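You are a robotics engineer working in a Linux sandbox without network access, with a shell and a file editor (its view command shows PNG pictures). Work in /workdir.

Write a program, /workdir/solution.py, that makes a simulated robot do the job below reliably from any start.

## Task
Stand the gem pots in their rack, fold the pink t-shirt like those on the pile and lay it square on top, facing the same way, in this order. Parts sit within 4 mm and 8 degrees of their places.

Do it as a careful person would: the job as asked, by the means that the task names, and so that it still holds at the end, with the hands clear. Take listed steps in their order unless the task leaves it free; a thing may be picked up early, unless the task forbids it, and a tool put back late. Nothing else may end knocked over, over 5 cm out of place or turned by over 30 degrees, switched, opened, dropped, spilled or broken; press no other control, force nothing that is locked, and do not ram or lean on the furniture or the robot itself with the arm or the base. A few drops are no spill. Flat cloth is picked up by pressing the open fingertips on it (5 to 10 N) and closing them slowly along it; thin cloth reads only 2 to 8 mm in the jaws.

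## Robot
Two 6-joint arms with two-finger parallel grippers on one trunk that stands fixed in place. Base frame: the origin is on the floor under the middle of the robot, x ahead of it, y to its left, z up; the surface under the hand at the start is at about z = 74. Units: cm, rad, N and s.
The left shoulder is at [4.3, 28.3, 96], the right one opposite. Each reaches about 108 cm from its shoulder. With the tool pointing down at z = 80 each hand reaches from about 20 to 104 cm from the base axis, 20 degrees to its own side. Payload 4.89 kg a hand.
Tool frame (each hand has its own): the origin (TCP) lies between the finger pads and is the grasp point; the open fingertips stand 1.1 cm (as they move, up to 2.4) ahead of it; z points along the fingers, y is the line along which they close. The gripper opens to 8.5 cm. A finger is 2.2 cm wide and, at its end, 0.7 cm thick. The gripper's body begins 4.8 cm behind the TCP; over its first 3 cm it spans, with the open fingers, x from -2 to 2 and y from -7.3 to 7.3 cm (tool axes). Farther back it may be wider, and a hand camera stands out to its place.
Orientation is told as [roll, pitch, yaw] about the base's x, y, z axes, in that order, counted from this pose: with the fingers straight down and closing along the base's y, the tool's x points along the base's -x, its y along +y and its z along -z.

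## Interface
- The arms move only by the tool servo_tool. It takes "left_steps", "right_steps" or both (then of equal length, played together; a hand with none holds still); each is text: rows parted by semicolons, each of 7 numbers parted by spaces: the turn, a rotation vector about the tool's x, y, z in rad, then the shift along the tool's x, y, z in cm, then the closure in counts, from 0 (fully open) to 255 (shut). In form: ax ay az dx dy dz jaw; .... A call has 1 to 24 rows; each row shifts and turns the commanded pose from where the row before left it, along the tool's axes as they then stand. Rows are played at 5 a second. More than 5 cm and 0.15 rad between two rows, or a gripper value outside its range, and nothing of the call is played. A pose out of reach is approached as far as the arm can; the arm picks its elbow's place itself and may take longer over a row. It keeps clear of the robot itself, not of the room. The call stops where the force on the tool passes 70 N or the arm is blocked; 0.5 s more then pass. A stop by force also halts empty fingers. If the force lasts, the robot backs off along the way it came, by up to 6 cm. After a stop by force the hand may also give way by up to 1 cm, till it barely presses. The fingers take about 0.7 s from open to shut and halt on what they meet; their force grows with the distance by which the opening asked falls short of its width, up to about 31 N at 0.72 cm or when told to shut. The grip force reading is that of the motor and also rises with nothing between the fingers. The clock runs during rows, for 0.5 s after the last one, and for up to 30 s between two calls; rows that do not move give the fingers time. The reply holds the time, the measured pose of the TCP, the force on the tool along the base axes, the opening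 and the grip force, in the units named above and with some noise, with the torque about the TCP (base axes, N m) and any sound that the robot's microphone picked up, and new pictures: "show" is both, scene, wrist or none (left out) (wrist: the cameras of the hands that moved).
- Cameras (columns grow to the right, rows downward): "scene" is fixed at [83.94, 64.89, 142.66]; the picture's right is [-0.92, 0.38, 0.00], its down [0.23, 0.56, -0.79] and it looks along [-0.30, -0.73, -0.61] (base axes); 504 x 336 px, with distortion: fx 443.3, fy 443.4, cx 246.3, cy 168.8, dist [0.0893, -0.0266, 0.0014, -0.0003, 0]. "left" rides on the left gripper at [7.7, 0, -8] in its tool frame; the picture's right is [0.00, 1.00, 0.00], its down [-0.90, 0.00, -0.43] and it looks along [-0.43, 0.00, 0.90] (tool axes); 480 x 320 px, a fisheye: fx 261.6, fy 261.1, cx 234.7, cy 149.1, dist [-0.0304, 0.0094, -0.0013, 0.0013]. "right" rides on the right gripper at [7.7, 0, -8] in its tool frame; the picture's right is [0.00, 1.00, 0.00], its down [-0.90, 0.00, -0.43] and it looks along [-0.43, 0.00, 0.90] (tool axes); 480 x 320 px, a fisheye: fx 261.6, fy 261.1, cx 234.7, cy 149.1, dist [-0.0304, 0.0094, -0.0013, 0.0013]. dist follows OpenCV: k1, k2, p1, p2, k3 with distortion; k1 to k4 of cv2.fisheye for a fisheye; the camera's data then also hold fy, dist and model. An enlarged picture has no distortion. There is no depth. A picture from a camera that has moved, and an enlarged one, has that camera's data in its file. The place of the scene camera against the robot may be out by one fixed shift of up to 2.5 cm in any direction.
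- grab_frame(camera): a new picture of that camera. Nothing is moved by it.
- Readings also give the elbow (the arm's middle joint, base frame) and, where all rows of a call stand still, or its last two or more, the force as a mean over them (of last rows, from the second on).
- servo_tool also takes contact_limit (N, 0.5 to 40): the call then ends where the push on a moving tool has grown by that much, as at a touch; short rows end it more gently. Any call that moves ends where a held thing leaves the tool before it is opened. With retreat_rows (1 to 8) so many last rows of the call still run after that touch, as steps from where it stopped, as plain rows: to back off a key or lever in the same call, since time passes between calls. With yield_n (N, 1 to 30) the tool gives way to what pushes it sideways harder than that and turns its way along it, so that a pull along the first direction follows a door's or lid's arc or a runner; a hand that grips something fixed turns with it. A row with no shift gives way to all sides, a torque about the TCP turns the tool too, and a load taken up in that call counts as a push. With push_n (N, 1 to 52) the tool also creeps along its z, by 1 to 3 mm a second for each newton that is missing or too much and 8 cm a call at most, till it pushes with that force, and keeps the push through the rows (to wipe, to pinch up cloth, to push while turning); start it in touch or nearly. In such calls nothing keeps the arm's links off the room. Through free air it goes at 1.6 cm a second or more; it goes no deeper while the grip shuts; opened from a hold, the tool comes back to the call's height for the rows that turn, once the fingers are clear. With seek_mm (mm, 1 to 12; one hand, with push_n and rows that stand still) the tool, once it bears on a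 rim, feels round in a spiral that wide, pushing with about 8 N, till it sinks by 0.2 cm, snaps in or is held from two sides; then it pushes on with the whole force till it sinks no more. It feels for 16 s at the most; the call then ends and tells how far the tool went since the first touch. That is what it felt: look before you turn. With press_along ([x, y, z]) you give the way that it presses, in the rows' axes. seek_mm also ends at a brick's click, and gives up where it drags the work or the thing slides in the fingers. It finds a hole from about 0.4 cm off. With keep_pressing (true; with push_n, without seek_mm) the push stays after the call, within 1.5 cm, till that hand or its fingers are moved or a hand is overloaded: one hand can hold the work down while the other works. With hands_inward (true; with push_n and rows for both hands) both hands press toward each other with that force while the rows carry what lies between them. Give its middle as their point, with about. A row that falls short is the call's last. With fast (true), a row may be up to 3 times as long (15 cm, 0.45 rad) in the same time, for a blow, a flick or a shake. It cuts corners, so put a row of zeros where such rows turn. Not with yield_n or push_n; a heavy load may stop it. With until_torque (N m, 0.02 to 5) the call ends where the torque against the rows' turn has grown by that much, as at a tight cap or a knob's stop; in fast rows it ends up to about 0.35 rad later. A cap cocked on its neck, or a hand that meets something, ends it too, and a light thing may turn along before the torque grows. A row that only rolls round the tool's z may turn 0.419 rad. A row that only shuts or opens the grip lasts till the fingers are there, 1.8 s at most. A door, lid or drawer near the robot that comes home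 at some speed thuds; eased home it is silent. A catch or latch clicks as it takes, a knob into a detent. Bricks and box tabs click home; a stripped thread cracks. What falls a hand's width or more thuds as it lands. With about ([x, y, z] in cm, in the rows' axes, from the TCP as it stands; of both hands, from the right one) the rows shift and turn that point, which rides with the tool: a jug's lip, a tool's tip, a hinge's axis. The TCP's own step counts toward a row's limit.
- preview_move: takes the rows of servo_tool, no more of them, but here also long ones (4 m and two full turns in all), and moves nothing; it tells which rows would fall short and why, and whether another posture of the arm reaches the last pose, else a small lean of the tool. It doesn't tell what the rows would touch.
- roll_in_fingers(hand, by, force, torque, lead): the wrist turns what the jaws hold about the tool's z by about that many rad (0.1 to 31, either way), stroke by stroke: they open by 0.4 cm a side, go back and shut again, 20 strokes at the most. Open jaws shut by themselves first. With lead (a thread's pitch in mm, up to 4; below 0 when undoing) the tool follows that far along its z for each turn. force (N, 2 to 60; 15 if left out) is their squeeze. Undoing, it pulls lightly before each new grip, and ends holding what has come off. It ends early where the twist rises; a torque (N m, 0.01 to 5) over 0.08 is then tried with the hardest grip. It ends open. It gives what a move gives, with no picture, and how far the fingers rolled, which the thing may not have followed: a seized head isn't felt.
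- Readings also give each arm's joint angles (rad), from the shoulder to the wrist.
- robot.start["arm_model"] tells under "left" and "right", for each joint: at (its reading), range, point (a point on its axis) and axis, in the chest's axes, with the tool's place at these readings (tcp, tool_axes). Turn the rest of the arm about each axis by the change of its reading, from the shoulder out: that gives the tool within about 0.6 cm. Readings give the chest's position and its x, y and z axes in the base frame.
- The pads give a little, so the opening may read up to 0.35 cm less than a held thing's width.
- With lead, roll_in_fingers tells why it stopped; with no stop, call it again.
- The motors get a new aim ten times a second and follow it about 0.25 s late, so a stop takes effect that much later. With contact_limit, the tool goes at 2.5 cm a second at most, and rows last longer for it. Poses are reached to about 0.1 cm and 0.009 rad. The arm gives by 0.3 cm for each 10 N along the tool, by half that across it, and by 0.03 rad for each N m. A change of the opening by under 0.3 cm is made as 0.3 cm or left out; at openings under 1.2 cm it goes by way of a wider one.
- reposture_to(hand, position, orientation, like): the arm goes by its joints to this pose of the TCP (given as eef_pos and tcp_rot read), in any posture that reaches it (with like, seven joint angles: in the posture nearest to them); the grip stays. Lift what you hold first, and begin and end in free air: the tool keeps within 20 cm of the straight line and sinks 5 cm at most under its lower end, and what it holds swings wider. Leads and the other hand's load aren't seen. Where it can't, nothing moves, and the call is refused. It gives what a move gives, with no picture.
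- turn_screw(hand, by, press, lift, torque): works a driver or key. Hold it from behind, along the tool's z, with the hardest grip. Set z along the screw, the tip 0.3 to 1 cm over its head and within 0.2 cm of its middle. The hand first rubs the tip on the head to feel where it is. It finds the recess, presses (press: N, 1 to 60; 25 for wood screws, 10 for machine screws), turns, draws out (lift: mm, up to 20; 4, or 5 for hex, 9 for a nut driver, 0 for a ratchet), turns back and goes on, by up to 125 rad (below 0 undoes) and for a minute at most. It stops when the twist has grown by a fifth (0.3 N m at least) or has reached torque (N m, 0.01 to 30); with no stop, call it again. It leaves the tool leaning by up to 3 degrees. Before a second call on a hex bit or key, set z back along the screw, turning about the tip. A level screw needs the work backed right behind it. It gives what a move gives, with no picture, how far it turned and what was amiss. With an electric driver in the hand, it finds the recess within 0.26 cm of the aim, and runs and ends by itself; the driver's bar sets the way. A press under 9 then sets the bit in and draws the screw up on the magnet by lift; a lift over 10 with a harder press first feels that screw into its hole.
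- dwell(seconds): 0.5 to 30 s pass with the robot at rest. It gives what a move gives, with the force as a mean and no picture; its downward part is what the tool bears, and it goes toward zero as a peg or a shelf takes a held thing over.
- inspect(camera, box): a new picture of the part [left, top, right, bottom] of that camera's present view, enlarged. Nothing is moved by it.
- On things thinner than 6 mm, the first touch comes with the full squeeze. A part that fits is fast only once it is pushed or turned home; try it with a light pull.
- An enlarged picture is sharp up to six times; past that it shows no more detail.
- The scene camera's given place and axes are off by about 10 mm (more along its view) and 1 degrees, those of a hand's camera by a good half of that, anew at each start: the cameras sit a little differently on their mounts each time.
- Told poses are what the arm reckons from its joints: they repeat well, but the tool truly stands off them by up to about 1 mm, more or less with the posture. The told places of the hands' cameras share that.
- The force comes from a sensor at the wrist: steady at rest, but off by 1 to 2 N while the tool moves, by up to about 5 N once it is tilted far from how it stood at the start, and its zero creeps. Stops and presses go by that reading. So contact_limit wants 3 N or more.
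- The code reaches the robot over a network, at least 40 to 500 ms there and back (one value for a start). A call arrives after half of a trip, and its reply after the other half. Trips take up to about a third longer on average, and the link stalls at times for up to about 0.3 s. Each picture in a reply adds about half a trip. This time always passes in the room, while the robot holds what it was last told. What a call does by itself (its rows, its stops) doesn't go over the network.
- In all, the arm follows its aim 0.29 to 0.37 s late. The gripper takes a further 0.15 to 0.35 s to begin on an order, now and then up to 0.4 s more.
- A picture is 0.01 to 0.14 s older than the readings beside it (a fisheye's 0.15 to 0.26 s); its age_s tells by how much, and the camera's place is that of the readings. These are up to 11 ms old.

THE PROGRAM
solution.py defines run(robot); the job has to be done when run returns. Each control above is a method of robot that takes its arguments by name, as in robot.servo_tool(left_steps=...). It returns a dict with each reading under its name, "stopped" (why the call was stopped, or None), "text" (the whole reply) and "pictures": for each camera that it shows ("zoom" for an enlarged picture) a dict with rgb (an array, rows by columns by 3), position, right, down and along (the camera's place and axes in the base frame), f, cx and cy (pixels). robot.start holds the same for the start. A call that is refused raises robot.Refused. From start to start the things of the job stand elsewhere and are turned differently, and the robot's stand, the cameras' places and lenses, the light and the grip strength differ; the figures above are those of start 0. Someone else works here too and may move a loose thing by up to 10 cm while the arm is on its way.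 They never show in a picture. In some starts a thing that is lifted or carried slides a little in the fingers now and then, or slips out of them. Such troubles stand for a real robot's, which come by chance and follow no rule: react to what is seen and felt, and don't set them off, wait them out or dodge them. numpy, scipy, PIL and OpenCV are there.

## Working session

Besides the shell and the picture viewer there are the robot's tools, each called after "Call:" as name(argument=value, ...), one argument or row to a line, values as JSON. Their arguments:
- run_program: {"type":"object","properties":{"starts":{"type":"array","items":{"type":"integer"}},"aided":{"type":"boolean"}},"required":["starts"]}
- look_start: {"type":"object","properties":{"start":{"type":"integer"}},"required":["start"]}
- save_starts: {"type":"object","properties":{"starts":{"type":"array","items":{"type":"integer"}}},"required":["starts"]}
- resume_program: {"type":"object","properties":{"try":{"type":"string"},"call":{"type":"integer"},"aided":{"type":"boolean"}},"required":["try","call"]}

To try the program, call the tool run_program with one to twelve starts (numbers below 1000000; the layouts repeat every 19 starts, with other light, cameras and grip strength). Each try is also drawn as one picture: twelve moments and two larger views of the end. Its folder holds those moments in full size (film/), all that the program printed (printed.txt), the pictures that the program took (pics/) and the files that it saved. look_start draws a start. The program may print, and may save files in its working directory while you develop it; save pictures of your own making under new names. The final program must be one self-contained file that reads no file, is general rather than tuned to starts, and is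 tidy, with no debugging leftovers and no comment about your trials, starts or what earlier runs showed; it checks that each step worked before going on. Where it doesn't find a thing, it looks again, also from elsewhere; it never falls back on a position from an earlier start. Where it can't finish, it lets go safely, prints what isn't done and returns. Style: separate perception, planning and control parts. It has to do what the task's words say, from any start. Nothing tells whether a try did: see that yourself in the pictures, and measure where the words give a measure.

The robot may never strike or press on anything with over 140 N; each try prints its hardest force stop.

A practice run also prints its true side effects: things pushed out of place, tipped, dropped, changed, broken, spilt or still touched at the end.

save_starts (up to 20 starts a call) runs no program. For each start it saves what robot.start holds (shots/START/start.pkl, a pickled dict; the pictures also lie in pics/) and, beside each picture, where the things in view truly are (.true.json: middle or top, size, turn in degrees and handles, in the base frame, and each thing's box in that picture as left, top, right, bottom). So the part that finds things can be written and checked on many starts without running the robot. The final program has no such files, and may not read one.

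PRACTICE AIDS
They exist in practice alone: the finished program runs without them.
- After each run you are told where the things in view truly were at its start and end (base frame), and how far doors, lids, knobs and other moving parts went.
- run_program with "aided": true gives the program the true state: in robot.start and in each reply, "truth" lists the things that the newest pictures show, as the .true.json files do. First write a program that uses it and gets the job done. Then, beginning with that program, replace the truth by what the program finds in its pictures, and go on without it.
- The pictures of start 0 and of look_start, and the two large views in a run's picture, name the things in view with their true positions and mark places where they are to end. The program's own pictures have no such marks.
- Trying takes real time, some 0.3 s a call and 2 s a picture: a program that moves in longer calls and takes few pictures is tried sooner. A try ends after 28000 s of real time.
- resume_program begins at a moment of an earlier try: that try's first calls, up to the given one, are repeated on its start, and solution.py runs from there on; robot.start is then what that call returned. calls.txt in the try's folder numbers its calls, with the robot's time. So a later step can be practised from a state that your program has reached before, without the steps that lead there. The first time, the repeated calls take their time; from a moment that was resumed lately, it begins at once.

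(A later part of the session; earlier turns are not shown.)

View /workdir/view/p0.png

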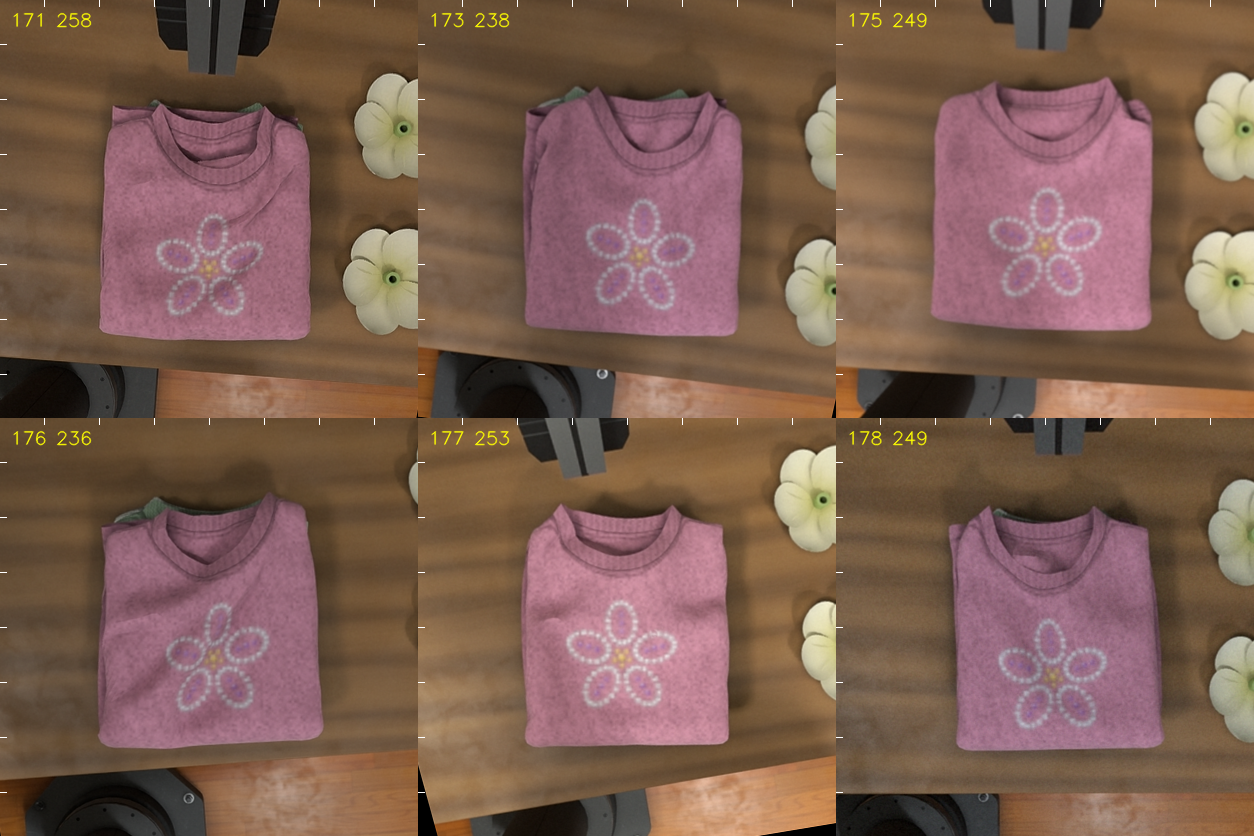

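View /workdir/view/p1.png

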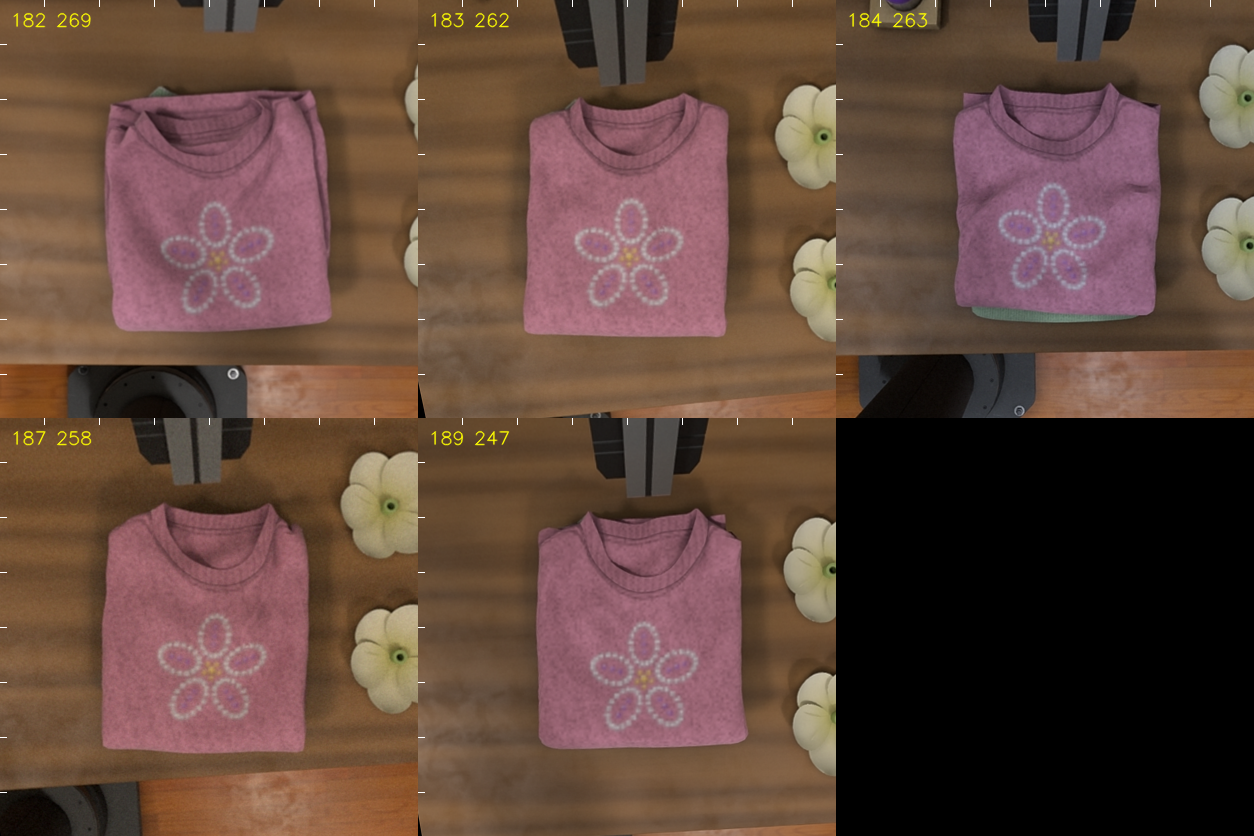

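View /workdir/runs/051_start185/film.png

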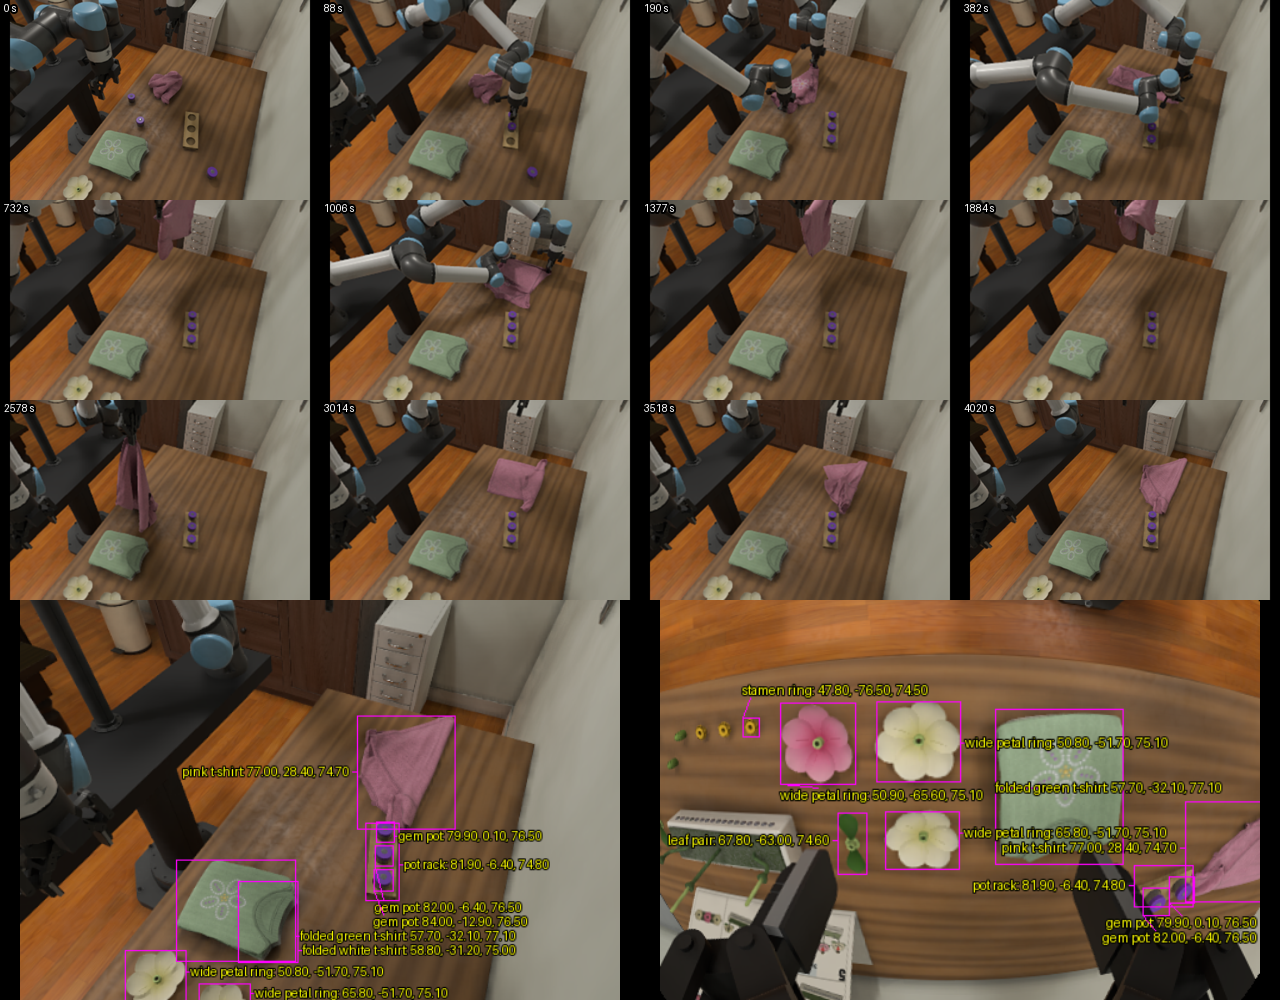

